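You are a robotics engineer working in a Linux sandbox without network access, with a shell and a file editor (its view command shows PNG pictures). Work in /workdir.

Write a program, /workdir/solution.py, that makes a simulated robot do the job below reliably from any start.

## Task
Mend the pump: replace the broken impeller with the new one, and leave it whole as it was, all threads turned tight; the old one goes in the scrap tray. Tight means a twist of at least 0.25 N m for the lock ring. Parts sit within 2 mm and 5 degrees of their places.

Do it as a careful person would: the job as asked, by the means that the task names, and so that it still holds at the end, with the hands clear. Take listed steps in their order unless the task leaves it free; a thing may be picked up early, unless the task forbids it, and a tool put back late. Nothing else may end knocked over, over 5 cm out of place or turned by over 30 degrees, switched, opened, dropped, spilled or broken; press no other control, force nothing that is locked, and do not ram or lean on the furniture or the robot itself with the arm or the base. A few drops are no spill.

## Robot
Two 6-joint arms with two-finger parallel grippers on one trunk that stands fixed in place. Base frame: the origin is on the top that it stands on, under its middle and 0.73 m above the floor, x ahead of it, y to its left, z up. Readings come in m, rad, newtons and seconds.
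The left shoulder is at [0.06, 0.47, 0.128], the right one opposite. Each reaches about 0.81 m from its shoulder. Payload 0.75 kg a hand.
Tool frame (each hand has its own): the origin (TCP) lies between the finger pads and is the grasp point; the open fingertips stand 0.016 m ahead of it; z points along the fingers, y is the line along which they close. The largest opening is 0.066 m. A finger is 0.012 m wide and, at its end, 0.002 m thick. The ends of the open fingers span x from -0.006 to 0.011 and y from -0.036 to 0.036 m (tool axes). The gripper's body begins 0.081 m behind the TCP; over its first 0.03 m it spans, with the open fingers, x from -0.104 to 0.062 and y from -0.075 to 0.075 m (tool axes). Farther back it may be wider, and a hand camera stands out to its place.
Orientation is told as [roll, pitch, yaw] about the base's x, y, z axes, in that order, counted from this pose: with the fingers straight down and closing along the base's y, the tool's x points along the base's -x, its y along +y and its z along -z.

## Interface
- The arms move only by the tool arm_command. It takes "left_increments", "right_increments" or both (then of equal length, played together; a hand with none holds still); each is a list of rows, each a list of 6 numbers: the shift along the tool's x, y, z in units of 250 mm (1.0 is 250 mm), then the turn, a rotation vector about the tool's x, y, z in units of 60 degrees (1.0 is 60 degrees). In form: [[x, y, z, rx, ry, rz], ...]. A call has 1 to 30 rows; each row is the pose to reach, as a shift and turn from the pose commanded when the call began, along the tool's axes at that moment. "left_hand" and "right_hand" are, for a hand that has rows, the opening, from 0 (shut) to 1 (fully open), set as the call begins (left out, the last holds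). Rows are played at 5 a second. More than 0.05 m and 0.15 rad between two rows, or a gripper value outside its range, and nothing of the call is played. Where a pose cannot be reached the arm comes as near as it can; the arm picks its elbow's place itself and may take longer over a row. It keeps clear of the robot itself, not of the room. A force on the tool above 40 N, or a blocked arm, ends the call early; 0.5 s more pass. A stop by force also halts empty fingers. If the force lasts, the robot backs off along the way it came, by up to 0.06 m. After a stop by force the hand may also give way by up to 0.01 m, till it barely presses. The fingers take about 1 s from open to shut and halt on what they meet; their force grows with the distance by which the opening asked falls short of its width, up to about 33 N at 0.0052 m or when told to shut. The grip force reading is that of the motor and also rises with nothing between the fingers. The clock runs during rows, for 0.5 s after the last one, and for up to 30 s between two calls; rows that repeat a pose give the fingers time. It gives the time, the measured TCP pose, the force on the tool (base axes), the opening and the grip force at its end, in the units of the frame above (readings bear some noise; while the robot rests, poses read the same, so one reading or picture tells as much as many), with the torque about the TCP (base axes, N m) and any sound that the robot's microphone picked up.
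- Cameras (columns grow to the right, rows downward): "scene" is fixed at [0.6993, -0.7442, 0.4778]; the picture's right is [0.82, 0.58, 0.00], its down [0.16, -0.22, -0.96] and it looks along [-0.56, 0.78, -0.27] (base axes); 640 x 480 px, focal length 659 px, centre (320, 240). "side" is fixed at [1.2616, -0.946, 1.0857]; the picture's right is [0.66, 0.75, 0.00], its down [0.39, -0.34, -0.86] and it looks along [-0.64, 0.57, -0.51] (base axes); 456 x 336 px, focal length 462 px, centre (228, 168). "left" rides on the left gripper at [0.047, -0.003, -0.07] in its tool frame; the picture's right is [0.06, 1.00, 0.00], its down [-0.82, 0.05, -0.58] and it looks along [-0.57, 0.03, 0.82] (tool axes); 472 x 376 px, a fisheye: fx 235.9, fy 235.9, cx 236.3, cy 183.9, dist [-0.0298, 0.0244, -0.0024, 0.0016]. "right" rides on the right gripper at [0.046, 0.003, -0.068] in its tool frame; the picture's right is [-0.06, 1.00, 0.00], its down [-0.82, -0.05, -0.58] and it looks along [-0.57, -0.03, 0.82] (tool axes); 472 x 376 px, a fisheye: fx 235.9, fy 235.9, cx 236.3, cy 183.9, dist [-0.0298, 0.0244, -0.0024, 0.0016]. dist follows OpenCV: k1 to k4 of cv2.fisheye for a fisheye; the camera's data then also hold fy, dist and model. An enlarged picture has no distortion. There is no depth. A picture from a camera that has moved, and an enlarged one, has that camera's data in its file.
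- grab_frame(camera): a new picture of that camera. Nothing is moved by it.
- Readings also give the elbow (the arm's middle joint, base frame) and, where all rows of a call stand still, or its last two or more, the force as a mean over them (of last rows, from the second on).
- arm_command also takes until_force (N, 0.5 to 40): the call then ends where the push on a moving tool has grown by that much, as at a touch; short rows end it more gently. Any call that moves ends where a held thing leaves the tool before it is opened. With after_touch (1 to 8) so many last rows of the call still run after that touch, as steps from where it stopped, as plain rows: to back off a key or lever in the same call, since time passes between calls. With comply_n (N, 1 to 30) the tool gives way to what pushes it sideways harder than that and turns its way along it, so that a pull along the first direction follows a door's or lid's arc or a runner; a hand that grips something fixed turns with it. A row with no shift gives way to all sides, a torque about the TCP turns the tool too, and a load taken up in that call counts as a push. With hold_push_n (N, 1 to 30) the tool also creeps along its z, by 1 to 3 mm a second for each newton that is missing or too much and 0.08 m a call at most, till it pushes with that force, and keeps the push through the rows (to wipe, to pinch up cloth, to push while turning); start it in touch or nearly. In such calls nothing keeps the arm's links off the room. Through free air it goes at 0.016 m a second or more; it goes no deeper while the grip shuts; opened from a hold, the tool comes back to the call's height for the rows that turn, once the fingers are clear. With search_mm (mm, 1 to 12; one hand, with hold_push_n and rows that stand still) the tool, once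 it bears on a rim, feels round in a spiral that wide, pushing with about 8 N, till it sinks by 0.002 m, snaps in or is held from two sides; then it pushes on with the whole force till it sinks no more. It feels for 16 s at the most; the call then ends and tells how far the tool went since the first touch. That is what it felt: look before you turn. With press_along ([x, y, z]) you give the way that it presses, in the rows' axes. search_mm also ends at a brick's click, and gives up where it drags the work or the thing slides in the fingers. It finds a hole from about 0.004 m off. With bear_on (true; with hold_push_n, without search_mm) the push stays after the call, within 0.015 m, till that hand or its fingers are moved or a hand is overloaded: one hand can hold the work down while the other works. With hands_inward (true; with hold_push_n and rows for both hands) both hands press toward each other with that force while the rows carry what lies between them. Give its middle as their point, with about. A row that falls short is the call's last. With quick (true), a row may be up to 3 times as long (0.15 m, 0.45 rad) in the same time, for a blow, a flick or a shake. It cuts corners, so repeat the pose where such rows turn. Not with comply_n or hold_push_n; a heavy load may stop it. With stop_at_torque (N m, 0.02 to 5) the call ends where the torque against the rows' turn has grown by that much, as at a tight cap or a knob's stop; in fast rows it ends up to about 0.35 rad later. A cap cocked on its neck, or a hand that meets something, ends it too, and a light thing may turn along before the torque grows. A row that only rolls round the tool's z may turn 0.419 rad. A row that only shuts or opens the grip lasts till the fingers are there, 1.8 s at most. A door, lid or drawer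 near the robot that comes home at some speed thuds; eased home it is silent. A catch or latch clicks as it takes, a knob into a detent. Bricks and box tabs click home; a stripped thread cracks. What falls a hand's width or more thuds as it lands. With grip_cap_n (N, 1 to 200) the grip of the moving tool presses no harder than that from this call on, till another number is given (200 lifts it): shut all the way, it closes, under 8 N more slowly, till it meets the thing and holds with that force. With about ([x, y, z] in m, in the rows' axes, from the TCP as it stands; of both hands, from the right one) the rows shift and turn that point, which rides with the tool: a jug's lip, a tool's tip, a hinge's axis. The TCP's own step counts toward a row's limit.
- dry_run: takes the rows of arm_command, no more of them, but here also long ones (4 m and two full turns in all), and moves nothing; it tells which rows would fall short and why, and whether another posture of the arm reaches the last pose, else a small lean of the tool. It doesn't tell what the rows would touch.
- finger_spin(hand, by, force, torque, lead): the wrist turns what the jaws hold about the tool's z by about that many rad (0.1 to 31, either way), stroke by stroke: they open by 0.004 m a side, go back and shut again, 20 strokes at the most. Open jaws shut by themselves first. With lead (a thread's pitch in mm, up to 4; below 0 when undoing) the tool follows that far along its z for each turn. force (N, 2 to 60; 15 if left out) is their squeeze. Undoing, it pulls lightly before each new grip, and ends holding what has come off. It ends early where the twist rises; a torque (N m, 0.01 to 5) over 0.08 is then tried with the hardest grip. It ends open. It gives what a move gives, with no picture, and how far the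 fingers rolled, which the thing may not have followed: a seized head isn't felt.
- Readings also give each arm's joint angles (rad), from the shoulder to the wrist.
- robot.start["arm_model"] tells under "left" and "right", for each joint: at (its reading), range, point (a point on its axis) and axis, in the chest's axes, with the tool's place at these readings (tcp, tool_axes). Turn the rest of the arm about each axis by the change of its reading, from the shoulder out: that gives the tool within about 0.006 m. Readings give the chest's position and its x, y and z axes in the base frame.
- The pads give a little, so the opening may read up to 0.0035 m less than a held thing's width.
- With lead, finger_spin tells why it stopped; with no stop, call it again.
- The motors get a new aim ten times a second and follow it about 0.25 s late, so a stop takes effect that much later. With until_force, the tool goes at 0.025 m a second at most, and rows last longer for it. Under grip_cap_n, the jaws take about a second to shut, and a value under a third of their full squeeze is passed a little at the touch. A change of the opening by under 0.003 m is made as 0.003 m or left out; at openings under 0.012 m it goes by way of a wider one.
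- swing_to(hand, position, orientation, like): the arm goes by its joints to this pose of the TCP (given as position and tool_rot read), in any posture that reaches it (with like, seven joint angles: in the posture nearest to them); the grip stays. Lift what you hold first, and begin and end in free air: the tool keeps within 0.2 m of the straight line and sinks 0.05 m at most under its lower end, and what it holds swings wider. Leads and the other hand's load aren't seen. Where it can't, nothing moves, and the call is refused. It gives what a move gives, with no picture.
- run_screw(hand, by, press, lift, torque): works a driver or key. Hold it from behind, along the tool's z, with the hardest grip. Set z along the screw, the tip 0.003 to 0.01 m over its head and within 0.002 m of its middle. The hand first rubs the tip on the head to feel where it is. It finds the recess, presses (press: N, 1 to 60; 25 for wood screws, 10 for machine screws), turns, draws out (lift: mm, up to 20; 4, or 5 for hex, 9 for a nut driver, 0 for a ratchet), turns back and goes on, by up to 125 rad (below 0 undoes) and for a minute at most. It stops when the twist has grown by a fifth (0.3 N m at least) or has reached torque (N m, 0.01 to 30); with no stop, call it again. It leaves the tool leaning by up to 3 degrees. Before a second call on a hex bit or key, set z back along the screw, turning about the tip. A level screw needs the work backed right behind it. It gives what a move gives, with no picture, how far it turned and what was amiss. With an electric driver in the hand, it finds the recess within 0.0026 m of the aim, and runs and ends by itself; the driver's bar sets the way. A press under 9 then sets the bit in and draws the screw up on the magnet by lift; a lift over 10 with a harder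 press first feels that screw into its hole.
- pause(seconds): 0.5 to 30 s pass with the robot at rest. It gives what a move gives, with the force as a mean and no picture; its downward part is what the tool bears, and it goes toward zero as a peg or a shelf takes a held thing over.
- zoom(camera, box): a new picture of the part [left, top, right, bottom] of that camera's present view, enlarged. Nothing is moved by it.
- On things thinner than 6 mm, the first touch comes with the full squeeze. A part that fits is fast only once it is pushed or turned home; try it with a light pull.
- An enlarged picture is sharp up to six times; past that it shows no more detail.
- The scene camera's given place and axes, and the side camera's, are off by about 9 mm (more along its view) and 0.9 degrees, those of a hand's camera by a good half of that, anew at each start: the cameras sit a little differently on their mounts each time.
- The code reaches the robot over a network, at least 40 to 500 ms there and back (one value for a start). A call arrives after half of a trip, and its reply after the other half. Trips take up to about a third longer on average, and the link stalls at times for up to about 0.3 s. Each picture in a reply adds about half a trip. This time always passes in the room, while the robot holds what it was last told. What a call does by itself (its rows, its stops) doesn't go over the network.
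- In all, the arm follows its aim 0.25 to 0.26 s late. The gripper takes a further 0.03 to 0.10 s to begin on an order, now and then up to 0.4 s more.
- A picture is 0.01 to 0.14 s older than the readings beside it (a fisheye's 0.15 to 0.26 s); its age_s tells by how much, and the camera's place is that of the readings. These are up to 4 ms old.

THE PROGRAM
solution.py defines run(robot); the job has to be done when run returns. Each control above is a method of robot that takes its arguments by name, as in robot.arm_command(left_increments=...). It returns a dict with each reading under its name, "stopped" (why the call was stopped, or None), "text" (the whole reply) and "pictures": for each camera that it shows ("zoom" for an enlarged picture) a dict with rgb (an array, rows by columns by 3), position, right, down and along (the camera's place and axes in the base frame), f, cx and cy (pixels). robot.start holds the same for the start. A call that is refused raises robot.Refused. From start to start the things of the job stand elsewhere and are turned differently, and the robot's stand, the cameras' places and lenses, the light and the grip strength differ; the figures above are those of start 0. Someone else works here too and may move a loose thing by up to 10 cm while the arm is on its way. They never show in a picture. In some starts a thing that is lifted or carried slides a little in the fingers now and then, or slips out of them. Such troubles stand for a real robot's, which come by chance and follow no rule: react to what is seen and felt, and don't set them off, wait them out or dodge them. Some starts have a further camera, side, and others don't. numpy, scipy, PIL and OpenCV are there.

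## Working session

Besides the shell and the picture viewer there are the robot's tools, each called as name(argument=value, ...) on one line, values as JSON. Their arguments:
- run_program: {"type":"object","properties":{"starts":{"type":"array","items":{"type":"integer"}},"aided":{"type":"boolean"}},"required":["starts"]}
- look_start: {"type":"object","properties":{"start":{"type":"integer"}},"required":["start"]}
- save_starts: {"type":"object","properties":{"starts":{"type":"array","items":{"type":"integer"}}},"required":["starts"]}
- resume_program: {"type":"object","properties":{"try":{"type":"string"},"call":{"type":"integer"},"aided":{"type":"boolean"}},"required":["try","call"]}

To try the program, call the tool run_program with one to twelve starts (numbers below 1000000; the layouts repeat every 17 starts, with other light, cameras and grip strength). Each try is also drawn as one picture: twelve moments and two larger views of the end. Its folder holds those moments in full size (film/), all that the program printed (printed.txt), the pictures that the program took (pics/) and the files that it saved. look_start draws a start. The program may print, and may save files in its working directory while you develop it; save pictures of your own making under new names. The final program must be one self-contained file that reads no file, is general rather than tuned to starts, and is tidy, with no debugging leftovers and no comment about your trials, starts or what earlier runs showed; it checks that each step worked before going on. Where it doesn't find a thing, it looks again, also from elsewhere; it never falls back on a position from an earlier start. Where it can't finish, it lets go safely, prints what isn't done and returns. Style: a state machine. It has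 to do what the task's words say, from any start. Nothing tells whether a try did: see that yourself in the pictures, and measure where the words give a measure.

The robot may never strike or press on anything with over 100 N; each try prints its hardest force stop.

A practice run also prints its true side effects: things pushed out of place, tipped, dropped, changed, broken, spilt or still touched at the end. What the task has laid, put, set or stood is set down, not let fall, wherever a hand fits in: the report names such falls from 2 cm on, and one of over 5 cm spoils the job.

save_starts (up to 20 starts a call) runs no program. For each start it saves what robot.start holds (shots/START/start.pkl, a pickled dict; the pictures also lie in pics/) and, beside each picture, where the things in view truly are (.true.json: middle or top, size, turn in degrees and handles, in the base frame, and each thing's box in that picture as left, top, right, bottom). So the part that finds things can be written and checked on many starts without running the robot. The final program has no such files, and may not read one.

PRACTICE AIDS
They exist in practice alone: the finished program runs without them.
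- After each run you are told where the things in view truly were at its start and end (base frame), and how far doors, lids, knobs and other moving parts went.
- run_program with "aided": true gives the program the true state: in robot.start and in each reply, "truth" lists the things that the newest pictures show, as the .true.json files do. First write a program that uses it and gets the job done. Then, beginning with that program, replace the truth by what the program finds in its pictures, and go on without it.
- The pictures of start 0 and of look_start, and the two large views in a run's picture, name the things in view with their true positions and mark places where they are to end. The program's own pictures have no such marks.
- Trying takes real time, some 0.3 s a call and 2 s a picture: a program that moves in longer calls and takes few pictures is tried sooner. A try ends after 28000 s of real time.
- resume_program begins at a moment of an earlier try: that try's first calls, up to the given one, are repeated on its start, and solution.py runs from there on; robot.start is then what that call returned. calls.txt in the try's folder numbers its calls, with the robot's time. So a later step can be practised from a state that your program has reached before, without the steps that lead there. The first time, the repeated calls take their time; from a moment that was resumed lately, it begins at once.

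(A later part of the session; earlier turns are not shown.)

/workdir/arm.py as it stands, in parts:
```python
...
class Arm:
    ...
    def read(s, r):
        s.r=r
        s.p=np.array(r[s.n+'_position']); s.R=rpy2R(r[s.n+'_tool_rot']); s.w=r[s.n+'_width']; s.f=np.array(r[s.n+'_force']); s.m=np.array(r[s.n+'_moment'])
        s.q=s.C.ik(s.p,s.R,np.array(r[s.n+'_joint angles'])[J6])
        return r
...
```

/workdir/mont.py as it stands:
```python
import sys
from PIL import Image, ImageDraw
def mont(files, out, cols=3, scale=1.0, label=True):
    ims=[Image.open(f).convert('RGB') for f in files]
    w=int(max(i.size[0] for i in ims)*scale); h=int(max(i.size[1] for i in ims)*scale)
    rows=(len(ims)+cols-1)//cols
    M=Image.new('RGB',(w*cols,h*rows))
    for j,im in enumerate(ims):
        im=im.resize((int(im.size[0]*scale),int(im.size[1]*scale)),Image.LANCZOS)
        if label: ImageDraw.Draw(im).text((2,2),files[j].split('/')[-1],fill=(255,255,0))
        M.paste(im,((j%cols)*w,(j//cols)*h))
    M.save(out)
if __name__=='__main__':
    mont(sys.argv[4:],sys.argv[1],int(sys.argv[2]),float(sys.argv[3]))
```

```bash
cd /workdir; cat runs/006*/printed.txt | tr -s ' '; python3 mont.py /tmp/a.png 4 1 $(ls runs/006*/pics/*zoom.png | sed -n '1p;2p;3p;4p;7p;10p;11p;13p')
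```

```text
[[-0.4 0.3 -2.4 0.9 -0.2 0.2]
 [ 1.1 -1.6 -2.4 0.3 -0.3 -0.5]
 [ 0.3 -0.4 -2.4 0.3 0.4 0.2]
 [ 1.3 -0.1 -0.7 0.3 -0.3 -0. ]
 [-0.1 -0.4 0.5 -0.2 -0.2 -0.1]]
 mid [ -8.3 -21.4 2.2 12.7 -1. -2. ]
[[ 1.8 0.7 0.7 -0.1 0. 0.4]
 [ 1.3 0.5 -0.1 -0.1 -0.1 0.1]
 [-0.8 1.8 -0.4 0.3 -0. -0.1]
 [ 0.6 -0.2 0. -0.3 0.1 0.2]
 [ 1.4 0.5 0.5 -0.1 -0. 0.1]
 [ 0.4 0.3 0.7 -0.1 -0.1 0. ]]
 mid [ -5.9 -17.2 -5.6 13.3 1.6 -1.1]
[[-2.3 -0.1 2.2 0.1 0.2 -0. ]
 [ 1.2 -0.5 1.8 -0.3 -0.1 0.1]
 [-0.5 -0.9 -0.8 -0.2 -0.1 -0.2]
 [-0.4 1. -1.1 0.3 0. 0. ]
 [ 0.4 -0.8 1.2 -0.3 0.1 0. ]
 [ 0.8 -1.1 1. -0.4 0. 0. ]]
 mid [ -6. -17.2 -2.8 11.7 0.8 -3.8]
[[-0.6 1.7 -2. 0.6 -0.1 -0.2]
 [ 0.4 0. -0.4 0.1 -0.1 0.2]]
 mid [ -5.5 -17.2 -4.9 12.6 1.5 -2.6]
[[ 0.5 0.2 2.8 -0.2 0.1 0.5]
 [ 0.6 -1.2 2.4 -0.5 -0.3 -0.3]
 [-1.7 0.5 1.1 0.1 0.4 -0. ]
 [ 0.5 1.2 0. 0.2 -0.2 0. ]
 [-0.9 0.7 -0.3 0.1 0.1 -0. ]
 [ 0.8 0.5 -0.3 0.1 0.1 -0. ]]
 mid [ -6.4 -17.2 -2.4 12.5 3.1 -6.5]
[[ 0.9 -1. 1.1 -0.3 -0.4 0.3]
 [ 0. 0.2 1. -0. 0.2 -0.3]
 [ 0.7 0. -0.5 -0.1 -0. 0.2]
 [-0.1 0.9 -1.1 0.3 -0. -0.1]
 [-0.6 0.5 -0.2 0.1 -0.1 -0.3]
 [ 0.5 -0.6 0.1 -0.3 0. -0.1]]
 mid [ -7.1 -17.2 -7.2 9.9 1.9 -5.4]
[[ 1.1 -0.3 2. -0.1 -0.4 -0. ]
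 [-0.5 -1.8 2.1 -0.4 0.1 -0.4]
 [ 0.6 -0.1 -2. 0.1 -0.3 -0. ]
 [ 0.2 1.8 -1.5 0.5 0.3 -0. ]
 [ 1.5 -0.4 0. -0.3 -0.1 -0. ]
 [-0.7 -0.3 0.3 -0.2 -0.3 -0.1]]
 mid [ -8.1 -17.2 -5.1 12.4 2.5 -6.9]
[[ 2.1 -0.2 0. -0. -0.3 -0. ]
 [ 0. 0. -0.9 -0.2 0.4 -0. ]
 [-0.4 1.3 -0.7 0.4 -0.1 0. ]
 [ 0.1 -0.1 0. -0.2 0.2 0. ]]
 mid [ -5.7 -17.2 -8.8 9.5 3.3 -4.6]
[[ 0.3 1. 2.7 -0.4 -0.3 -0. ]
 [-0.2 1. 3.8 -0.2 -0.2 -0. ]
 [ 0.3 -1.6 0.8 -0.4 -0. 0. ]
 [ 1.4 0.7 -1.4 0.6 0. 0. ]
 [ 0.5 -0.3 -1.5 0.4 0.1 0. ]
 [ 0. -1.1 -1.4 0.2 0.1 -0.1]]
 mid [-6. -3.8 -4.3 11.9 -3.3 -5.2]
 t 58.2 p [184.9 47.9 199.8] rpy [ -0.2 0. -154.8] w 0.066 gf 0.0 f [ 1.5 -2.5 0.1] m [ 0.04 -0.06 -0.05] stop None
 t 59.6 p [184.7 47.4 199.6] rpy [ 0. -0.2 -154.8] w 0.033 gf 0.0 f [ 1.5 -5.7 2.9] m [ 0.14 -0.02 -0.02] stop None
 t 60.8 p [184.5 47.1 198.6] rpy [ 0.1 -0.3 -154.8] w 0.0129 gf 0.2 f [ 2.4 -8.6 3.2] m [ 0.14 -0.03 0.03] stop None
 t 62.0 p [184.5 47.3 198.7] rpy [ 0.1 -0.1 -154.8] w 0.0 gf 26.2 f [ 1.1 -4.4 0.1] m [-0.09 0.02 0. ] stop None
```

View /tmp/a.png

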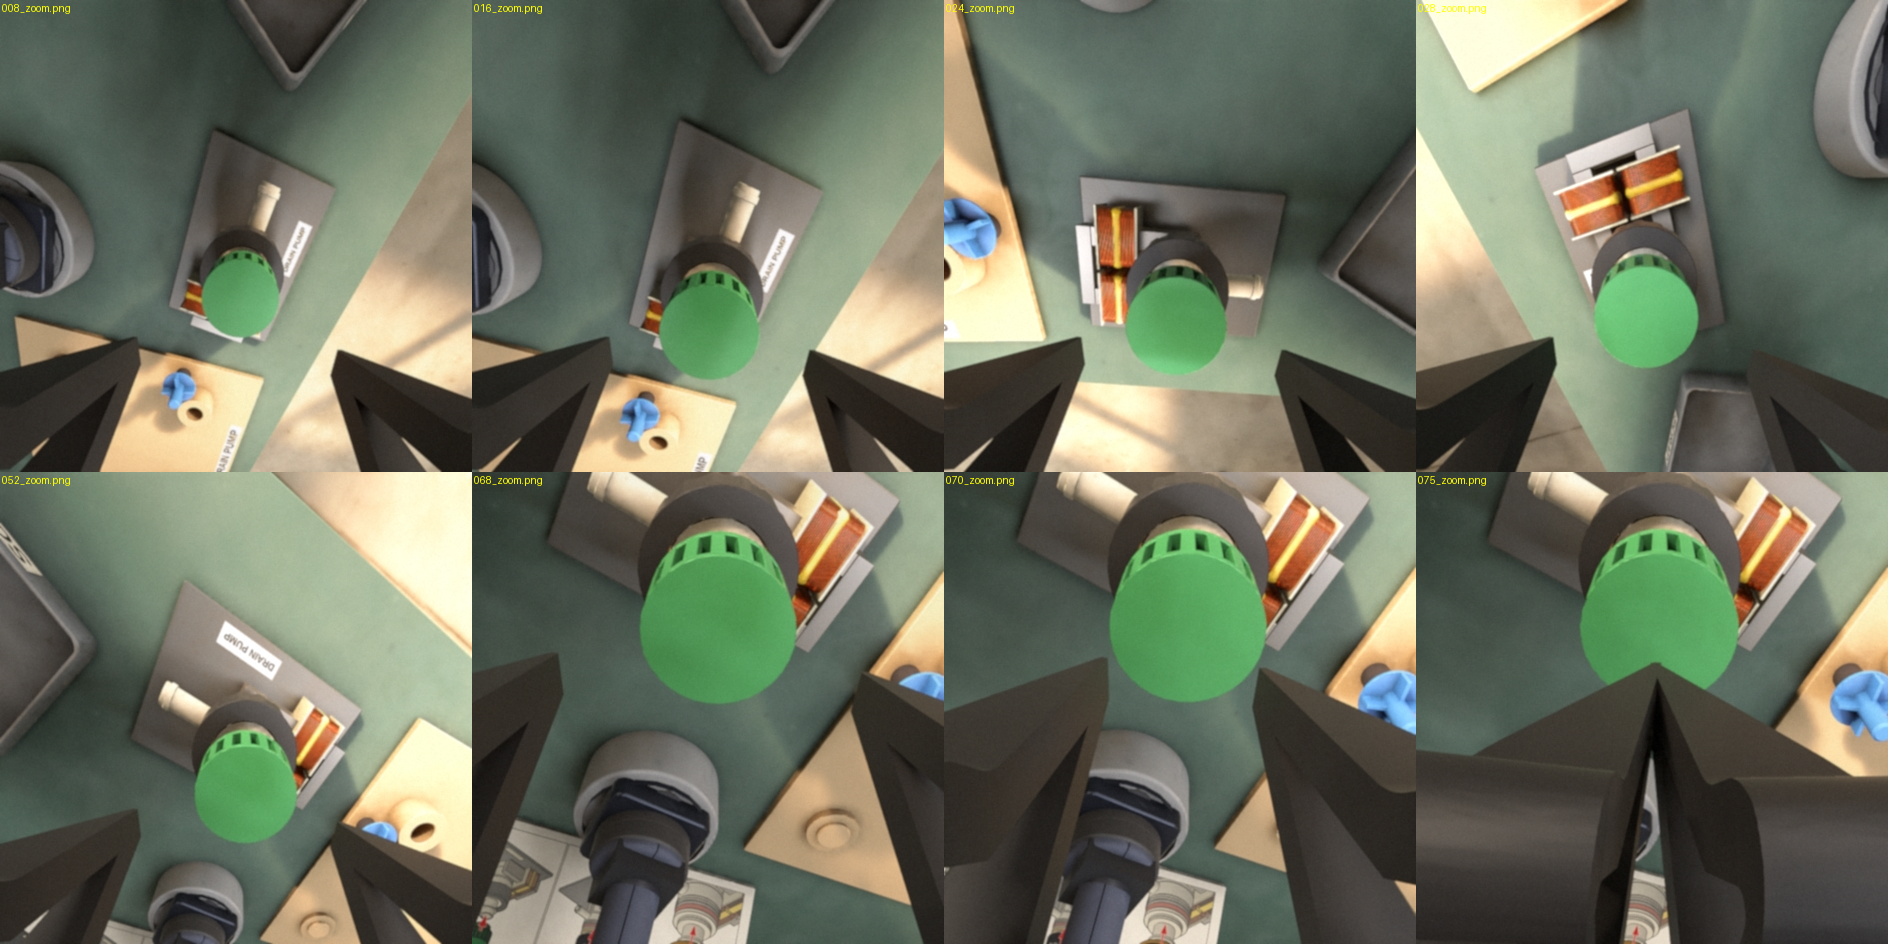

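```bash
cd /workdir; cat > /tmp/pick.py <<'EOF'
import json,numpy as np
from scipy.optimize import least_squares
from scipy.spatial.transform import Rotation as Rot
def cam(n):
    d=json.load(open(f'runs/002_start3/pics/{n:03d}_zoom.json')); return d
C={n:cam(n) for n in (6,7,8,9)}
O=np.array([135,0,0.])
def proj(P,n,x):
    d=C[n]; R=np.array([d['right'],d['down'],d['along']])@Rot.from_rotvec(x[:3]).as_matrix(); c=np.array(d['position'])*1000+x[3:6]
    v=R@(np.array(P)+O-c); return np.array([d['cx']+d['f']*v[0]/v[2],d['cy']+d['f']*v[1]/v[2]])
names=dict(h=6,fx=38,fy0=-55,fy1=-30,fz=46,fz0=6,yx=28,yy=-70,yz=36,px=25,py=10,pz=36,lx0=36,lx1=48,ly0=-20,ly1=30,fxi=1,yy1=-62)
def res(v):
    x=v[:6]; p=dict(zip(names,v[6:])); g=p.get
    obs=[((-55,-75,g('h')),7,(25,292)),((-55,-75,0),7,(25,312)),((55,-75,g('h')),7,(222,460)),((55,75,g('h')),9,(536,387)),((55,75,0),9,(536,399)),((0,0,152),6,(331,86)),
     ((g('fx'),g('fy0'),g('fz')),7,(264,272)),((g('fx'),g('fy0'),g('h')),7,(268,420)),((g('fx'),g('fy1'),g('fz')),7,(361,245)),((g('fx'),g('fy1'),g('h')),7,(363,390)),
     ((-g('fx'),g('fy0'),g('fz')),7,(108,156)),((-g('fx'),g('fy1'),g('fz')),7,(201,132)),((g('fxi'),g('fy0'),g('fz')),7,(186,216)),
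     ((-g('yx'),g('yy'),g('yz')),7,(80,220)),((g('yx'),g('yy'),g('yz')),7,(190,302)),((g('yx'),g('yy'),g('h')+2),7,(190,402)),
     ((g('px'),g('py'),g('pz')),7,(478,218)),((g('px'),g('py'),g('h')+2),7,(478,308)),
     ((g('lx0'),g('ly0'),g('h')),7,(445,362)),((g('lx0'),g('ly1'),g('h')),7,(598,308)),((g('lx1'),g('ly1'),g('h')),7,(622,328)),((g('lx1'),g('ly0'),g('h')),7,(468,380))]
    return np.r_[np.concatenate([proj(P,n,x)-u for P,n,u in obs]),x[:3]/0.016,x[3:]/9, (v[6:]-list(names.values()))/30]
r=least_squares(res,np.r_[np.zeros(6),list(names.values())])
print(r.x[:6],dict(zip(names,r.x[6:].round(1))),r.fun.round(0)[:44])
x=r.x[:6]
# profile: silhouette pixel -> (r,z)
def rz(n,u):
    d=C[n]; c=np.array(d['position'])*1000+x[3:6]-O; s=np.cross([0,0,1],c); s/=np.linalg.norm(s)
    return least_squares(lambda w:proj(s*w[0]+[0,0,w[1]],n,x)-u,[0,80]).x.round(1)
for t,n,u in [('str top L',6,(228,87)),('str top R',6,(434,85)),('str bot',6,(229,197)),('collar',6,(261,245)),('collar R',6,(403,243)),('stop flange',6,(260,262)),('neck',6,(276,330)),('neckR',6,(387,330)),('ring top',6,(195,335)),('ring top R',6,(469,335)),('ring hole',6,(240,325)),('ring holeR',6,(423,325)),('ring bot',7,(260,95)),('ring botR',7,(492,95)),('body',7,(276,165)),('bodyR',7,(476,163)),('well R',7,(431,200))]: print(t,rz(n,u))
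O=np.array([111,-175,0.])
for t,u in [('top',(234,55)),('topR',(295,55)),('disc',(181,210)),('discR',(366,192)),('mag',(236,335)),('magR',(328,335))]: print(t,rz(8,u))
EOF
python3 /tmp/pick.py
```

```text
[-2.12917056e-02 -1.36451327e-02 -1.43959776e-02  1.96187722e+01
  1.89452202e+00 -1.72833898e+01] {'h': np.float64(7.3), 'fx': np.float64(41.8), 'fy0': np.float64(-56.4), 'fy1': np.float64(-28.8), 'fz': np.float64(46.0), 'fz0': np.float64(6.0), 'yx': np.float64(28.8), 'yy': np.float64(-70.4), 'yz': np.float64(36.4), 'px': np.float64(23.1), 'py': np.float64(17.8), 'pz': np.float64(34.8), 'lx0': np.float64(39.1), 'lx1': np.float64(50.4), 'ly0': np.float64(-3.2), 'ly1': np.float64(45.3), 'fxi': np.float64(2.4), 'yy1': np.float64(-62.0)} [ 0. -3.  1.  2.  3.  2. -2. -2. -3.  2. -2. -3.  1.  0. -2. -1.  1.  1.
 -0. -0. -0. -1. -1.  1.  1. -1.  3. -1. -2.  1. -0.  3.  0.  0. -0.  0.
 -2. -3.  0.  5.  2.  1. -0. -3.]
str top L [-22.  151.2]
str top R [ 22.9 151.6]
str bot [-21.9 126.1]
collar [-15. 115.]
collar R [ 16.3 115.3]
stop flange [-15.2 111.1]
neck [-11.7  95.2]
neckR [12.9 95. ]
ring top [-29.6  94.1]
ring top R [31.1 93.8]
ring hole [-19.7  96.4]
ring holeR [20.8 96.2]
ring bot [-29.5  65.2]
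ring botR [30.9 64.7]
body [-25.5  45.5]
bodyR [26.9 45.7]
well R [15.1 35.3]
top [-7.8 67.8]
topR [ 4.  66.5]
disc [-19.9  35.4]
discR [16.6 34.7]
mag [-10.7   6.3]
magR [7.5 3.7]
```

```bash
cd /workdir; cat > vis.py <<'EOF'
import cv2
import numpy as np
from scipy.spatial import ConvexHull
from scipy.spatial.transform import Rotation as Rot

def pose(R=None, t=(0, 0, 0)):
    T = np.eye(4)
    if R is not None:
        T[:3, :3] = R
    T[:3, 3] = t
    return T
def inv(T): return pose(T[:3, :3].T, -T[:3, :3].T @ T[:3, 3])
def apply(T, P): return np.asarray(P, float) @ T[:3, :3].T + T[:3, 3]
def unit(v): return v / np.maximum(np.linalg.norm(v, axis=-1, keepdims=True), 1e-12)
def turn(v): return Rot.from_rotvec(v).as_matrix()
def turn_of(R): return Rot.from_matrix(R).as_rotvec()

def tone(rgb):
    """Brightness and two colour differences on a log scale, so that shade mostly shifts the first."""
    g = np.log(np.asarray(rgb, np.float32) + 18)
    return np.stack([0.6 * g.mean(-1), 1.3 * (g[..., 0] - g[..., 1]), g[..., 2] - g[..., :2].mean(-1)], -1)

class View:
    def __init__(self, pic, T=None):
        self.rgb = pic['rgb']
        self.f, self.c = float(pic['f']), np.array([pic['cx'], pic['cy']], float) - 0.5
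        R = Rot.from_matrix(np.array([pic['right'], pic['down'], pic['along']], float).T).as_matrix()
        self.T = pose(R, np.array(pic['position']) * 1000) if T is None else T
        self.size = np.array(self.rgb.shape[1::-1])
        self.tone = cv2.GaussianBlur(tone(self.rgb), (0, 0), 0.9)
    def project(self, P):
        V = apply(inv(self.T), P)
        return self.c + self.f * V[..., :2] / np.maximum(V[..., 2:], 1e-3)
    def rays(self, uv):
        uv = np.asarray(uv, float)
        return unit(np.concatenate([(uv - self.c) / self.f, np.ones(uv.shape[:-1] + (1,))], -1)) @ self.T[:3, :3].T
    def inside(self, uv, margin=3):
        return ((uv > margin) & (uv < self.size - 1 - margin)).all(-1)
    def sample(self, uv):
        m = np.asarray(uv, np.float32).reshape(len(uv), -1, 2)
        return cv2.remap(self.tone, m[..., 0], m[..., 1], cv2.INTER_LINEAR, borderMode=cv2.BORDER_REPLICATE).reshape(uv.shape[:-1] + (3,))

class Ring:
    """A cylinder or tube round the z axis of its frame."""
    def __init__(self, colour, r, z0, z1, bore=0.0, T=np.eye(4), use=True):
        self.colour, self.r, self.z0, self.z1, self.bore, self.T, self.use = colour, r, z0, z1, bore, T, use
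    def hit(self, o, d):
        best = np.full(len(d), np.inf)
        with np.errstate(all='ignore'):
            for z in (self.z0, self.z1):
                t = (z - o[2]) / d[:, 2]
                r = np.hypot(o[0] + t * d[:, 0], o[1] + t * d[:, 1])
                best = np.where((t > 0) & (r <= self.r) & (r >= self.bore) & (t < best), t, best)
            a, b = (d[:, :2] ** 2).sum(1), d[:, :2] @ o[:2]
            for r, sign in ((self.r, -1), (self.bore, 1)):
                if r > 0:
                    t = (-b + sign * np.sqrt(b * b - a * (o[:2] @ o[:2] - r * r))) / a
                    z = o[2] + t * d[:, 2]
                    best = np.where((t > 0) & (z >= self.z0) & (z <= self.z1) & (t < best), t, best)
        return best
    def edges(self, o, n=56, m=8):
        a = (np.arange(n) + 0.5) * 2 * np.pi / n
        radial, along = np.c_[np.cos(a), np.sin(a), 0 * a], np.c_[-np.sin(a), np.cos(a), 0 * a]
        P = [radial * r + [0, 0, z] for r in (self.r, self.bore) if r > 0 for z in (self.z0, self.z1)]
        D = [along] * len(P)
        if self.z1 - self.z0 > 5:
            half = np.arccos(min(1.0, self.r / max(np.hypot(o[0], o[1]), 1e-9)))
            z = self.z0 + (np.arange(m) + 0.5) / m * (self.z1 - self.z0)
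            for b in np.arctan2(o[1], o[0]) + np.array([-half, half]):
                P.append(np.c_[0 * z + self.r * np.cos(b), 0 * z + self.r * np.sin(b), z])
                D.append(np.tile([0.0, 0.0, 1.0], (m, 1)))
        return np.concatenate(P), np.concatenate(D)

class Block:
    """A convex solid between two faces with the same number of corners."""
    def __init__(self, colour, low, high, T=np.eye(4), use=True, count=None):
        self.colour, self.T, self.use = colour, T, use
        low, high = np.array(low, float), np.array(high, float)
        self.planes = np.unique(ConvexHull(np.r_[low, high]).equations.round(6), axis=0)
        ends = list(zip(low, np.roll(low, 1, 0))) + list(zip(high, np.roll(high, 1, 0))) + list(zip(low, high))
        P, D = [], []
        for a, b in ends:
            n = count or int(np.clip(np.linalg.norm(b - a) / 4, 1, 24))
            P.append(a + ((np.arange(n) + 0.5) / n)[:, None] * (b - a))
            D.append(np.tile(unit(b - a), (n, 1)))
        self.P, self.D = np.concatenate(P), np.concatenate(D)
    def hit(self, o, d):
        den = d @ self.planes[:, :3].T
        den = np.where(np.abs(den) < 1e-9, 1e-9, den)
        t = -(self.planes[:, :3] @ o + self.planes[:, 3]) / den
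        near, far = np.where(den < 0, t, -np.inf).max(1), np.where(den > 0, t, np.inf).min(1)
        return np.where((near <= far) & (near > 0), near, np.inf)
    def edges(self, o):
        return self.P, self.D

def box(colour, x, y, z, **kw):
    face = [(x[0], y[0]), (x[1], y[0]), (x[1], y[1]), (x[0], y[1])]
    return Block(colour, [p + (z[0],) for p in face], [p + (z[1],) for p in face], **kw)

BENCH = (92, 128, 108)

def cast(things, origin, rays):
    """Distance and tone of the first solid on each ray; the bench where there is none."""
    depth, colour = np.full(len(rays), np.inf), np.tile(np.array(BENCH, float), (len(rays), 1))
    for solids, T in things:
        for s in solids:
            W = inv(T @ s.T)
            t = s.hit(apply(W, origin), rays @ W[:3, :3].T)
            colour[t < depth] = s.colour
            depth = np.minimum(depth, t)
    return depth, tone(colour)

def all_edges(solids, T, eye):
    P, D = [], []
    for s in solids:
        if s.use:
            p, d = s.edges(apply(inv(T @ s.T), eye))
            P.append(apply(s.T, p)); D.append(d @ s.T[:3, :3].T)
    return np.concatenate(P), np.concatenate(D)

def outline(view, solids, T, others=(), index=False):
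    """The points of a model at which the picture should show a change of colour."""
    eye = view.T[:3, 3]
    P, D = all_edges(solids, T, eye)
    W = apply(T, P)
    uv = view.project(W)
    d = unit(view.project(W + 0.1 * D @ T[:3, :3].T) - uv)
    normal = np.c_[-d[:, 1], d[:, 0]]
    keep = np.flatnonzero(view.inside(uv) & ((W - eye) @ view.T[:3, 2] > 10))
    P, W, uv, normal = P[keep], W[keep], uv[keep], normal[keep]
    n = len(P)
    depth, tones = cast([(solids, T), *others], eye, view.rays(np.concatenate([uv + k * normal for k in (0.2, -0.2, 2, -2)])))
    depth, tones = depth.reshape(4, n), tones.reshape(4, n, 3)
    step = tones[0] - tones[1]
    ok = (depth[:2].min(0) > np.linalg.norm(W - eye, axis=1) - 3.5) & (np.linalg.norm(step, axis=1) > 0.12)
    ok &= (np.abs(depth[:2] - np.linalg.norm(W - eye, axis=1)).min(0) < 5)
    ok &= (np.abs(tones[2] - tones[0]).sum(1) < 0.01) & (np.abs(tones[3] - tones[1]).sum(1) < 0.01)
    out = P[ok], normal[ok], unit(step[ok])
    return out + (keep[ok],) if index else out

def edge_strength(view, uv, normal, step):
    g = view.sample(uv + 1.3 * normal) - view.sample(uv - 1.3 * normal)
    along = (g * step).sum(-1)
    return np.maximum(along, 0) * np.clip(along / (np.linalg.norm(g, axis=-1) + 1e-6), 0, 1)

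def find_edges(view, uv, normal, step, reach):
    """For each point, the offset along its normal of the best edge of the expected kind, and its quality."""
    s = np.arange(-reach - 1, reach + 1.1, 0.5)
    g = edge_strength(view, uv[:, None] + s[:, None] * normal[:, None], normal[:, None], step[:, None])
    mid = g[:, 1:-1]
    peak = (mid >= g[:, :-2]) & (mid > g[:, 2:])
    k = np.argmax(peak * mid / (mid + 0.15) * np.exp(-0.5 * (s[1:-1] / (reach + 1)) ** 2), 1)
    i = np.arange(len(uv))
    a, b, c = g[i, k], g[i, k + 1], g[i, k + 2]
    offset = s[k + 1] + 0.25 * np.clip((a - c) / np.minimum(a - 2 * b + c, -1e-9), -1, 1)
    return offset, peak[i, k] * b * b / (b * b + 0.04 ** 2)

def slide(view, solids, T, others, reach):
    """The pose moved across the picture to where the outline fits best."""
    P, normal, step = outline(view, solids, T, others)
    if len(P) < 8:
        return T
    pick = np.linspace(0, len(P) - 1, min(len(P), 160)).astype(int)
    W, normal, step = apply(T, P[pick]), normal[pick], step[pick]
    uv = view.project(W)
    s = np.arange(-reach * 1.5, reach * 1.5 + 0.1, 1.0)
    grid = np.stack(np.meshgrid(*[np.arange(-reach, reach + 0.1, 2.0)] * 2), -1).reshape(-1, 2)
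    g = edge_strength(view, uv[:, None] + grid, normal[:, None], step[:, None])
    score = (g / (g + 0.06)).mean(0).reshape(int(np.sqrt(len(grid))), -1)
    best = grid[np.argmax(cv2.GaussianBlur(score.astype(np.float32), (0, 0), 0.8))]
    mid = W.mean(0)
    eye = view.T[:3, 3]
    return pose(t=view.rays(view.project(mid) + best) * np.linalg.norm(mid - eye) + eye - mid) @ T

def fit(views, solids, T, others=(), spread=(10.0, 0.1), reaches=(10, 6, 4, 3, 2), prior=None):
    """Moves a model till its outline lies on the edges in the views. spread: how far (mm, rad; or six numbers
    in base axes) it may plausibly lie from the prior pose. Gives the pose and the share of the outline found."""
    prior = T if prior is None else prior
    stiff = 1 / np.array(spread if len(spread) == 6 else np.repeat(spread, 3), float) ** 2
    share = 0.0
    for reach in reaches:
        found = []
        for v in views:
            P, normal, step = outline(v, solids, T, others)
            if len(P):
                uv = v.project(apply(T, P))
                offset, quality = find_edges(v, uv, normal, step, reach)
                found.append((v, P, normal, uv + offset[:, None] * normal, quality))
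        if not found:
            return T, 0.0
        for scale in (0.6 * reach, 0.4 * reach, 0.3 * reach, 0.3 * reach):
            H = np.diag(stiff)
            b = stiff * np.r_[prior[:3, 3] - T[:3, 3], turn_of(prior[:3, :3] @ T[:3, :3].T)]
            good = []
            for v, P, normal, seen, quality in found:
                W = apply(T, P)
                V = apply(inv(v.T), W)
                miss = ((seen - v.project(W)) * normal).sum(1)
                G = np.c_[normal, -(normal * V[:, :2]).sum(1) / V[:, 2]] * (v.f / V[:, 2:]) @ v.T[:3, :3].T
                J = np.c_[G, np.cross(W - T[:3, 3], G)]
                w = 0.3 * quality / (1 + (miss / scale) ** 2) ** 2
                H, b = H + J.T @ (w[:, None] * J), b + J.T @ (w * miss)
                good.append(quality * (np.abs(miss) < 1.3))
            x = np.linalg.solve(H, b)
            T = pose(turn(x[3:]) @ T[:3, :3], T[:3, 3] + x[:3])
        share = float(np.concatenate(good).mean())
    fit.H=H; fit.n=len(np.concatenate(good))
    return T, share
EOF
cat > dev.py <<'EOF'
from vis import *
import json
from PIL import Image
def load(path):
    d=json.load(open(path.replace('.png','.json'))); d['rgb']=np.array(Image.open(path).convert('RGB')); return d
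def draw(view,things,others=(),k=2,crop=None):
    im=cv2.resize(np.ascontiguousarray(view.rgb),None,fx=k,fy=k,interpolation=cv2.INTER_CUBIC)
    for i,(s,T) in enumerate(things):
        P,n,st=outline(view,s,T,list(others)+[t for j,t in enumerate(things) if j!=i])
        if not len(P): continue
        uv=view.project(apply(T,P)); off,q=find_edges(view,uv,n,st,2)
        for u,o,qq in zip(uv,off,q):
            cv2.circle(im,tuple((((u+0.5)*k-0.5)*16).round().astype(int).tolist()),20,(0,255,255) if qq>0.5 and abs(o)<1.3 else (255,0,255),-1,cv2.LINE_AA,4)
    return im
def sheet(ims,out='/tmp/a.png',cols=2):
    h=max(i.shape[0] for i in ims); w=max(i.shape[1] for i in ims); rows=(len(ims)+cols-1)//cols
    M=np.zeros((h*rows,w*cols,3),np.uint8)
    for j,i in enumerate(ims): M[j//cols*h:j//cols*h+i.shape[0],j%cols*w:j%cols*w+i.shape[1]]=i
    Image.fromarray(M).save(out)
def bundle(items,model,params,free,rounds=(4,3,2,2,2),verbose=True):
    """items: list of [views,T,key,others]; model(params,key)->solids"""
    params=dict(params)
    for reach in rounds:
        nf=len(free); H=np.eye(nf)/3**2; b=np.zeros(nf)
        for it in items:
            vs,T,key,others=it; S=model(params,key); T,sh=fit(vs,S,T,others,reaches=(reach,reach),spread=(20,.2)); it[1]=T
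            Ss=[model({**params,k:params[k]+0.01},key) for k in free]; Js=[];ws=[];ms=[]
            for v in vs:
                P,n,st,idx=outline(v,S,T,others,True); W=apply(T,P); uv=v.project(W); off,q=find_edges(v,uv,n,st,reach)
                V=apply(inv(v.T),W); G=np.c_[n,-(n*V[:,:2]).sum(1)/V[:,2]]*(v.f/V[:,2:])@v.T[:3,:3].T
                Jp=np.array([((apply(T,all_edges(s,T,v.T[:3,3])[0][idx])-W)*G).sum(1)/0.01 for s in Ss]).T
                Js.append(np.c_[Jp,G,np.cross(W-T[:3,3],G)]); ws.append(0.3*q/(1+(off/(0.5*reach))**2)**2); ms.append(off)
            J=np.concatenate(Js); w=np.concatenate(ws); m=np.concatenate(ms)
            A=J.T@(w[:,None]*J); g=J.T@(w*m); Pi=np.linalg.inv(A[nf:,nf:]+np.diag([1/400]*3+[25]*3))
            H+=A[:nf,:nf]-A[:nf,nf:]@Pi@A[nf:,:nf]; b+=g[:nf]-A[:nf,nf:]@Pi@g[nf:]
        x=np.linalg.solve(H,b)
        for k,d in zip(free,x): params[k]+=d
    sd=np.sqrt(np.diag(np.linalg.inv(H)))
    if verbose: print(' '.join(f'{k}={params[k]:.2f}({s:.2f})' for k,s in zip(free,sd)))
    return params
np.set_printoptions(suppress=True,linewidth=200,precision=2)
EOF
cat > geo.py <<'EOF'
from vis import *
GREY=(112,105,102); IRON=(135,128,125); CREAM=(220,205,180); COPPER=(165,75,35); YELLOW=(235,195,70); WHITE=(240,238,232); BLACK=(55,50,50); GREEN=(75,165,90)
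G=dict(h=6,fx=42,fxi=2,fy0=-56.5,fy1=-29,ft=1.5,fz=46,cz=43.5,cx=39.5,tw=2,yx=29,yy=-70.5,yy1=-60,yz=36,px=23,py=18,pz=35,lx0=39,lx1=50.4,ly0=-3,ly1=45,
   br=26,bz0=45.5,sx=14,sz=60,sr=6.5,sy=55,br2=7.5,by=50,rr=30,rz0=67,rz1=97,rb=20,nr=12,cr=15.5,gz0=126,gz1=152,gr=22,cz0=114,cz1=111)
def body(p,n=None):
    g=p.get; kw=dict(count=n); S=[box(GREY,(-55,55),(-75,75),(0,g('h')),count=n and 24), box(WHITE,(g('lx0'),g('lx1')),(g('ly0'),g('ly1')),(g('h'),g('h')+0.1),**kw),
       box(IRON,(-g('yx'),g('yx')),(g('yy'),g('yy1')),(8,g('yz')),**kw), box(IRON,(-g('px'),g('px')),(g('yy1'),g('py')),(8,g('pz')),use=False)]
    ym=(g('fy0')+g('fy1'))/2
    for s in (1,-1):
        xs=lambda a,b:tuple(sorted((s*a,s*b)))
        S+=[box(CREAM,xs(g('fxi'),g('fx')),(g('fy0'),g('fy0')+g('ft')),(g('h'),g('fz')),**kw),box(CREAM,xs(g('fxi'),g('fx')),(g('fy1')-g('ft'),g('fy1')),(g('h'),g('fz')),**kw),
            box(COPPER,xs(g('fxi')+1,g('cx')),(g('fy0')+g('ft'),g('fy1')-g('ft')),(8,g('cz')),use=False),box(YELLOW,xs(g('fxi')+4,g('cx')-3),(ym-g('tw'),ym+g('tw')),(g('cz'),g('cz')+.3),**kw)]
    Ts=pose(turn([-np.pi/2,0,0]),(g('sx'),0,g('sz')))
    S+=[Ring(CREAM,g('br'),g('bz0'),66),Ring(CREAM,g('sr'),10,g('by'),T=Ts),Ring(CREAM,g('br2'),g('by'),g('sy'),T=Ts)]
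    return S
def top(p):
    g=p.get
    return [Ring(BLACK,g('rr'),g('rz0'),g('rz1'),g('rb')),Ring(CREAM,24,80,90,use=False),Ring(CREAM,g('nr'),90,g('cz1')),Ring(CREAM,g('cr'),g('cz1'),g('cz0')),Ring(GREEN,g('cr'),g('cz0'),g('gz0')),Ring(GREEN,g('gr'),g('gz0'),g('gz1'))]
EOF
cat > /tmp/t1.py <<'EOF'
import sys; sys.path.insert(0,'/workdir')
from dev import *; from geo import *
import glob,time
fs=sorted(glob.glob('runs/006_start0/pics/*zoom.png'))[:9]
S=body(G,8)+top(G); items=[]; ims=[]
for f in fs:
    v=View(load(f)); T0=pose(t=(185,50,0)); t=time.time()
    T=slide(v,S,T0,(),40); T,sh=fit([v],S,T,reaches=(14,10,8,6,4,3,2))
    print(f[-12:],T[:3,3],np.degrees(turn_of(T[:3,:3])),round(sh,2),fit.n,round(time.time()-t,2))
    items.append([[v],T,0,()])
vs=[View(load(f'runs/002_start3/pics/00{k}_zoom.png')) for k in (6,7,9)]
x=np.array([-2.129e-02,-1.3645e-02,-1.4396e-02,19.6,1.9,-17.3])
for v in vs: v.T=pose(turn(x[:3]).T@v.T[:3,:3],v.T[:3,3]+x[3:])
T,sh=fit(vs,S,pose(t=(135,0,0)),reaches=(10,8,6,4,3)); print(sh); items.append([vs,T,0,()])
p=bundle(items,lambda p,k:body(p,8)+top(p),G,[k for k in G if k not in('px','py','pz','cz')],rounds=(6,5,4,3,2,2))
S=body(p,8)+top(p)
for it in items: print(it[1][:3,3],np.degrees(turn_of(it[1][:3,:3])))
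sheet([draw(vs[1],[(S,items[-1][1])],k=1.5),draw(vs[2],[(S,items[-1][1])],k=1.5),draw(items[2][0][0],[(S,items[2][1])],k=2)[200:900],draw(items[3][0][0],[(S,items[3][1])],k=2)[100:800]])
EOF
python3 /tmp/t1.py
```

```text
008_zoom.png [192.63  41.48 -10.5 ] [-0.82 -1.5  -0.7 ] 0.44 382 0.26
016_zoom.png [191.95  41.96 -12.56] [-0.19 -1.61 -1.66] 0.45 351 0.28
024_zoom.png [181.48  46.33  -5.79] [-0.74  2.29 -0.58] 0.29 493 0.27
028_zoom.png [192.79  47.25 -11.6 ] [-1.15 -2.15 -0.25] 0.56 466 0.52
036_zoom.png [181.83  46.47  -5.47] [-0.75  2.2  -1.  ] 0.32 491 0.4
044_zoom.png [192.1   41.96 -12.27] [-0.26 -1.6  -1.63] 0.46 353 0.25
052_zoom.png [187.8   44.23 -11.84] [ 0.03 -1.82 -2.13] 0.49 436 0.27
058_zoom.png [188.37  43.39 -11.2 ] [-0.18 -1.86 -1.97] 0.49 444 0.27
066_zoom.png [187.39  44.41 -11.8 ] [ 0.05 -1.75 -2.18] 0.49 445 0.26
0.4464298486709595
h=5.51(0.18) fx=39.70(0.15) fxi=1.24(0.15) fy0=-56.94(0.15) fy1=-29.11(0.15) ft=1.95(0.18) fz=45.11(0.16) cx=40.41(0.20) tw=2.36(0.07) yx=26.43(0.21) yy=-72.32(0.21) yy1=-57.16(0.24) yz=35.68(0.24) lx0=36.26(0.16) lx1=49.48(0.14) ly0=-3.05(0.16) ly1=42.94(0.15) br=25.58(0.13) bz0=46.04(0.19) sx=12.39(0.46) sz=59.57(0.40) sr=7.59(0.48) sy=55.22(0.40) br2=8.12(0.31) by=51.24(0.33) rr=29.79(0.08) rz0=64.90(0.19) rz1=94.24(0.18) rb=19.38(0.12) nr=12.00(0.16) cr=15.32(0.10) gz0=123.96(0.24) gz1=149.77(0.24) gr=21.69(0.07) cz0=111.92(0.20) cz1=108.84(0.28)
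[192.84  43.47  -7.72] [ 0.06 -1.7  -0.62]
[191.84  43.48  -8.82] [ 0.21 -1.68 -1.01]
[179.67  47.1   -6.52] [-0.2   3.77 -1.54]
[192.57  47.96  -8.29] [-0.58 -2.16 -0.74]
[179.77  46.84  -7.8 ] [-0.13  4.08 -1.73]
[192.12  43.48  -8.86] [ 0.21 -1.68 -0.98]
[189.2   45.08  -8.6 ] [ 0.32 -2.31 -0.99]
[189.54  44.42  -7.87] [ 0.13 -2.22 -1.  ]
[188.76  45.22  -8.57] [ 0.29 -2.22 -1.  ]
[143.37  -4.16   6.91] [1.23 1.73 1.1 ]
```

View /tmp/a.png

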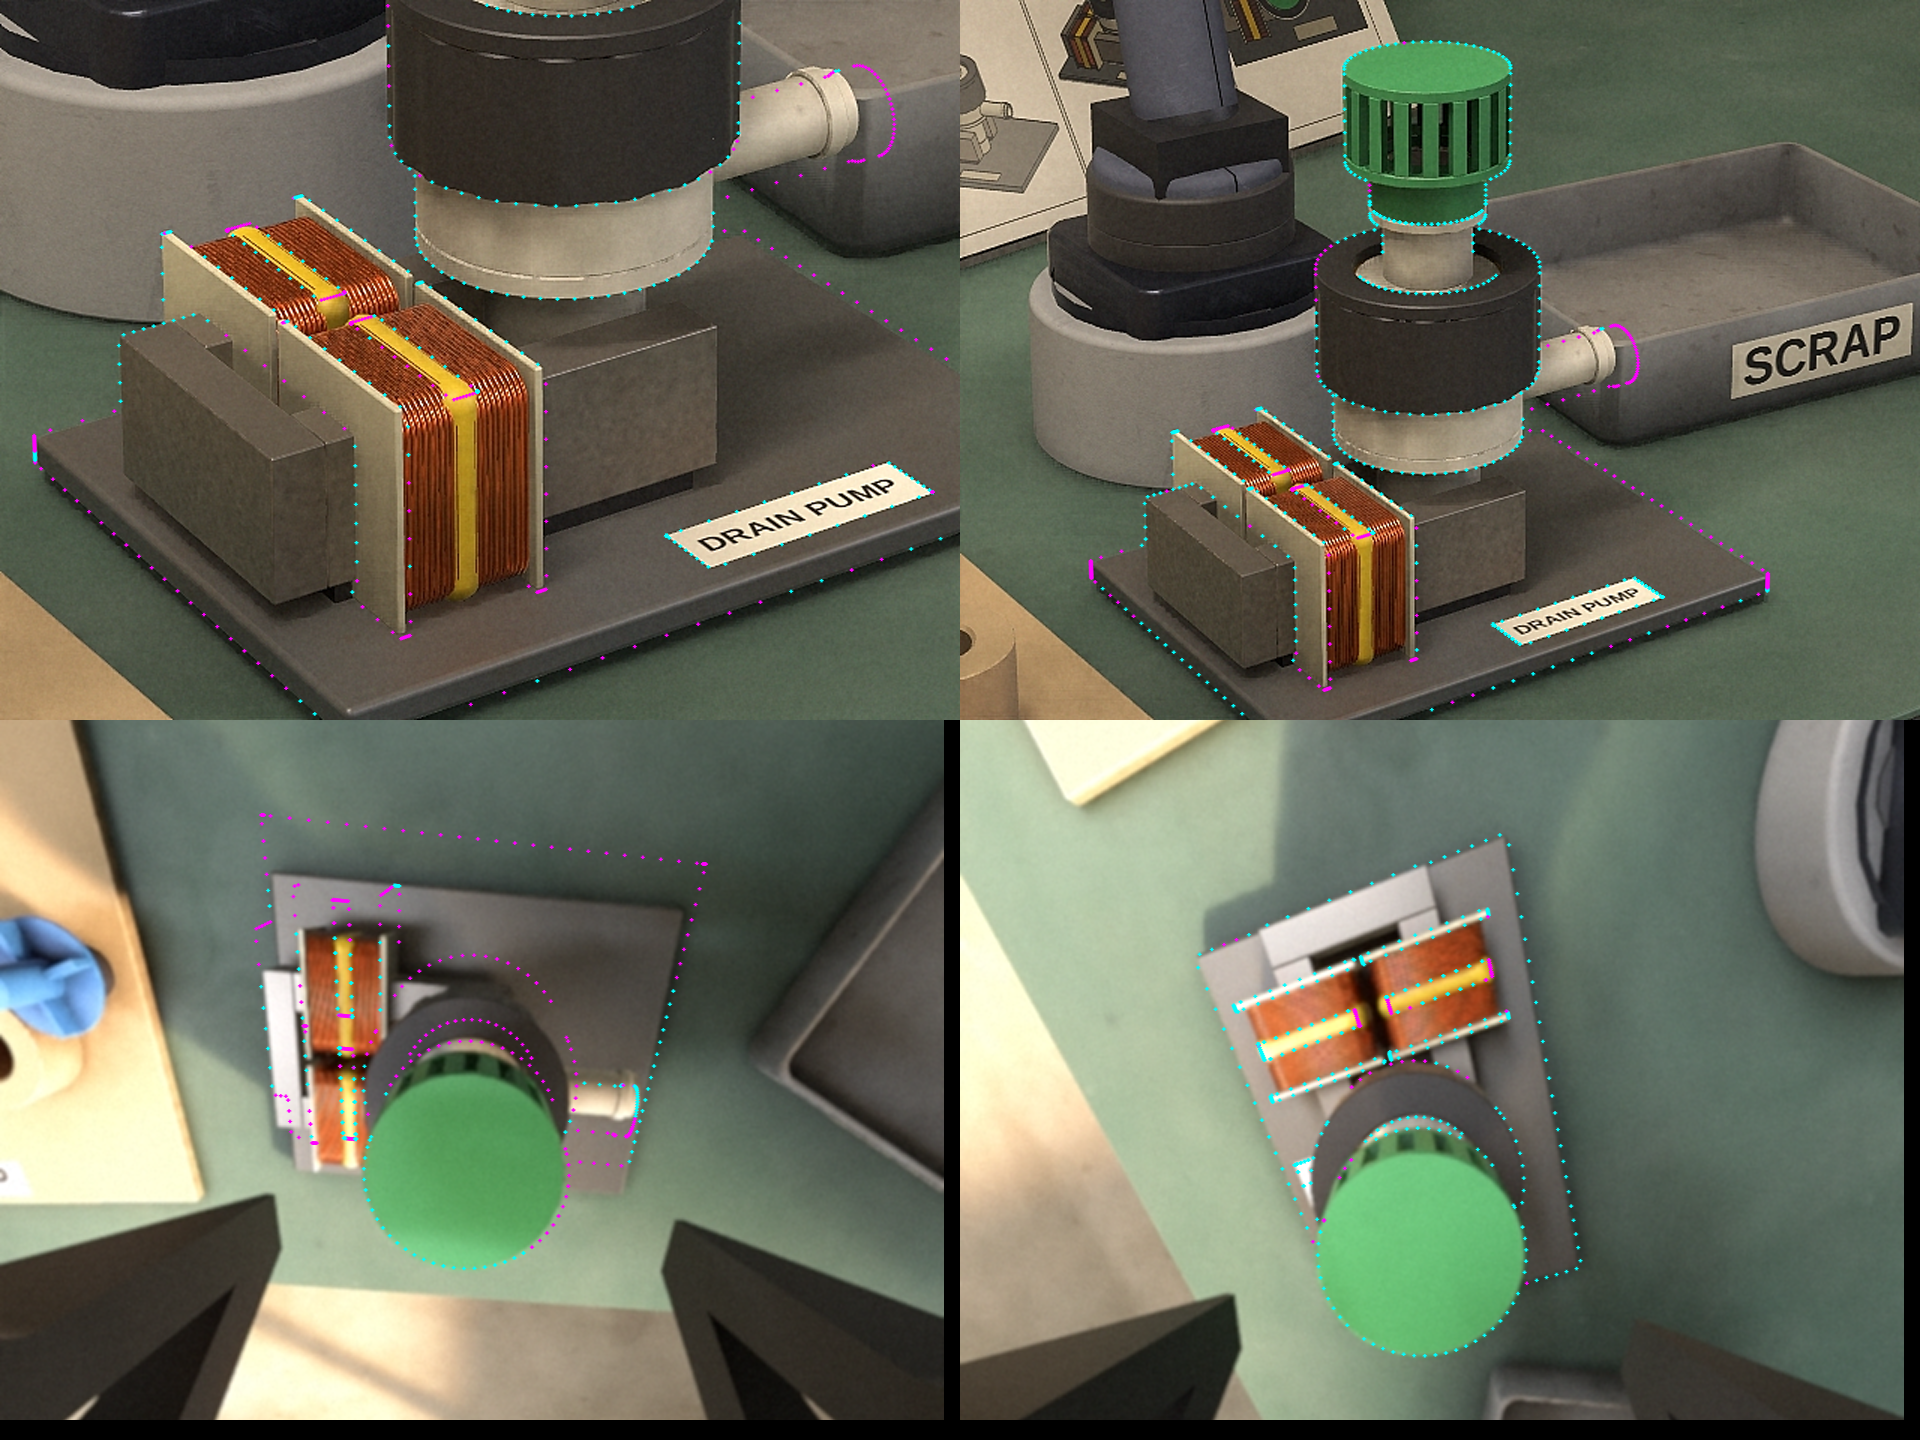

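```bash
cd /workdir; python3 - <<'EOF'
s=open('vis.py').read()
s=s.replace("""    P, W, uv, normal = P[keep], W[keep], uv[keep], normal[keep]
""","""    keep = keep[np.unique(np.c_[uv[keep] // 4, normal[keep].round()], axis=0, return_index=True)[1]]
    P, W, uv, normal = P[keep], W[keep], uv[keep], normal[keep]
""")
s+='''
def search(views, solids, T, others=(), spread=(15.0, 0.1), reach=40, tries=7, enough=0.8):
    """Like fit, from a rough pose: tries several nearby poses and keeps the one that fits best."""
    best = T, 0.0
    eye = views[0].T[:3, 3]
    mid = apply(T, all_edges(solids, T, eye)[0].mean(0))
    spread = np.array(spread if len(spread) == 6 else np.repeat(spread, 3), float)
    rng = np.random.default_rng(0)
    for k in range(tries):
        x = rng.normal(size=6) * spread * (0.45 if k else 0)
        guess = pose(t=mid + x[:3]) @ pose(turn(x[3:])) @ pose(t=-mid) @ T
        found = fit(views, solids, slide(views[0], solids, guess, others, reach), others, spread, (14, 10, 7, 5, 3, 2), T)
        best = max(best, found, key=lambda b: b[1])
        if best[1] > enough:
            break
    return best
'''
open('vis.py','w').write(s)
s=open('geo.py').read()
s=s.replace("G=dict(","G0=dict(").replace("def body(","G={**G0,**dict(h=6,fx=40,fxi=1.2,fy0=-57,fy1=-29,ft=2,fz=46,cx=39.5,tw=2.3,yx=26.5,yy=-72.5,yy1=-58,yz=36,lx0=36.5,lx1=49.5,ly0=-3,ly1=43,br=26,bz0=47,sx=14,sz=59,sr=7,sy=50,br2=8,by=45,rb=19.5)}\ndef body(")
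open('geo.py','w').write(s)
s=open('/tmp/t1.py').read()
s=s.replace("T=slide(v,S,T0,(),40); T,sh=fit([v],S,T,reaches=(14,10,8,6,4,3,2))","T,sh=search([v],S,T0)").replace("('px','py','pz','cz')","('px','py','pz','cz','gz1','gr','rr','rz1')").replace("[:9]","[:7]").replace("items[3][0][0],[(S,items[3][1])]","items[6][0][0],[(S,items[6][1])]")
open('/tmp/t1.py','w').write(s)
EOF
python3 /tmp/t1.py
```

```text
008_zoom.png [193.16  41.89 -11.74] [-0.57 -1.74 -0.93] 0.63 173 1.05
016_zoom.png [192.07  44.15 -13.11] [ 0.84 -1.59 -1.72] 0.64 185 1.13
024_zoom.png [193.6   45.37 -13.24] [-0.64 -1.11 -0.78] 0.63 224 1.18
028_zoom.png [192.85  47.99 -10.92] [-0.56 -2.23 -0.73] 0.8 233 0.97
036_zoom.png [193.74  45.26 -12.97] [-0.69 -1.14 -0.9 ] 0.63 223 1.14
044_zoom.png [192.52  43.99 -12.91] [ 0.71 -1.69 -1.6 ] 0.65 183 1.68
052_zoom.png [188.91  44.44 -11.01] [-0.01 -2.09 -1.11] 0.64 229 1.06
0.5221943855285645
h=6.95(0.19) fx=40.01(0.24) fxi=-1.34(0.34) fy0=-57.34(0.18) fy1=-29.25(0.18) ft=1.68(0.25) fz=46.34(0.20) cx=41.13(0.43) tw=2.46(0.12) yx=26.67(0.35) yy=-72.83(0.25) yy1=-57.15(3.00) yz=36.57(0.30) lx0=36.68(0.33) lx1=50.19(0.25) ly0=-2.94(0.24) ly1=43.94(0.31) br=25.72(0.14) bz0=47.25(0.17) sx=10.65(0.84) sz=58.61(0.67) sr=6.98(0.81) sy=50.22(0.56) br2=9.42(0.69) by=47.21(1.52) rz0=66.21(0.15) rb=19.80(0.13) nr=12.12(0.13) cr=15.45(0.14) gz0=125.83(0.18) cz0=113.61(0.15) cz1=110.57(0.27)
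[193.04  42.3  -12.38] [-0.28 -1.62 -0.52]
[191.97  42.59 -12.61] [ 0.07 -1.61 -1.16]
[194.45  45.76 -13.3 ] [-0.48 -1.44 -0.6 ]
[192.76  48.32 -11.31] [-0.53 -2.16 -0.78]
[194.53  45.78 -13.02] [-0.47 -1.44 -0.58]
[192.23  42.57 -12.47] [ 0.02 -1.63 -1.07]
[188.66  44.23 -12.24] [ 0.07 -2.24 -0.91]
[138.52  -1.4    2.74] [0.76 1.15 0.63]
```

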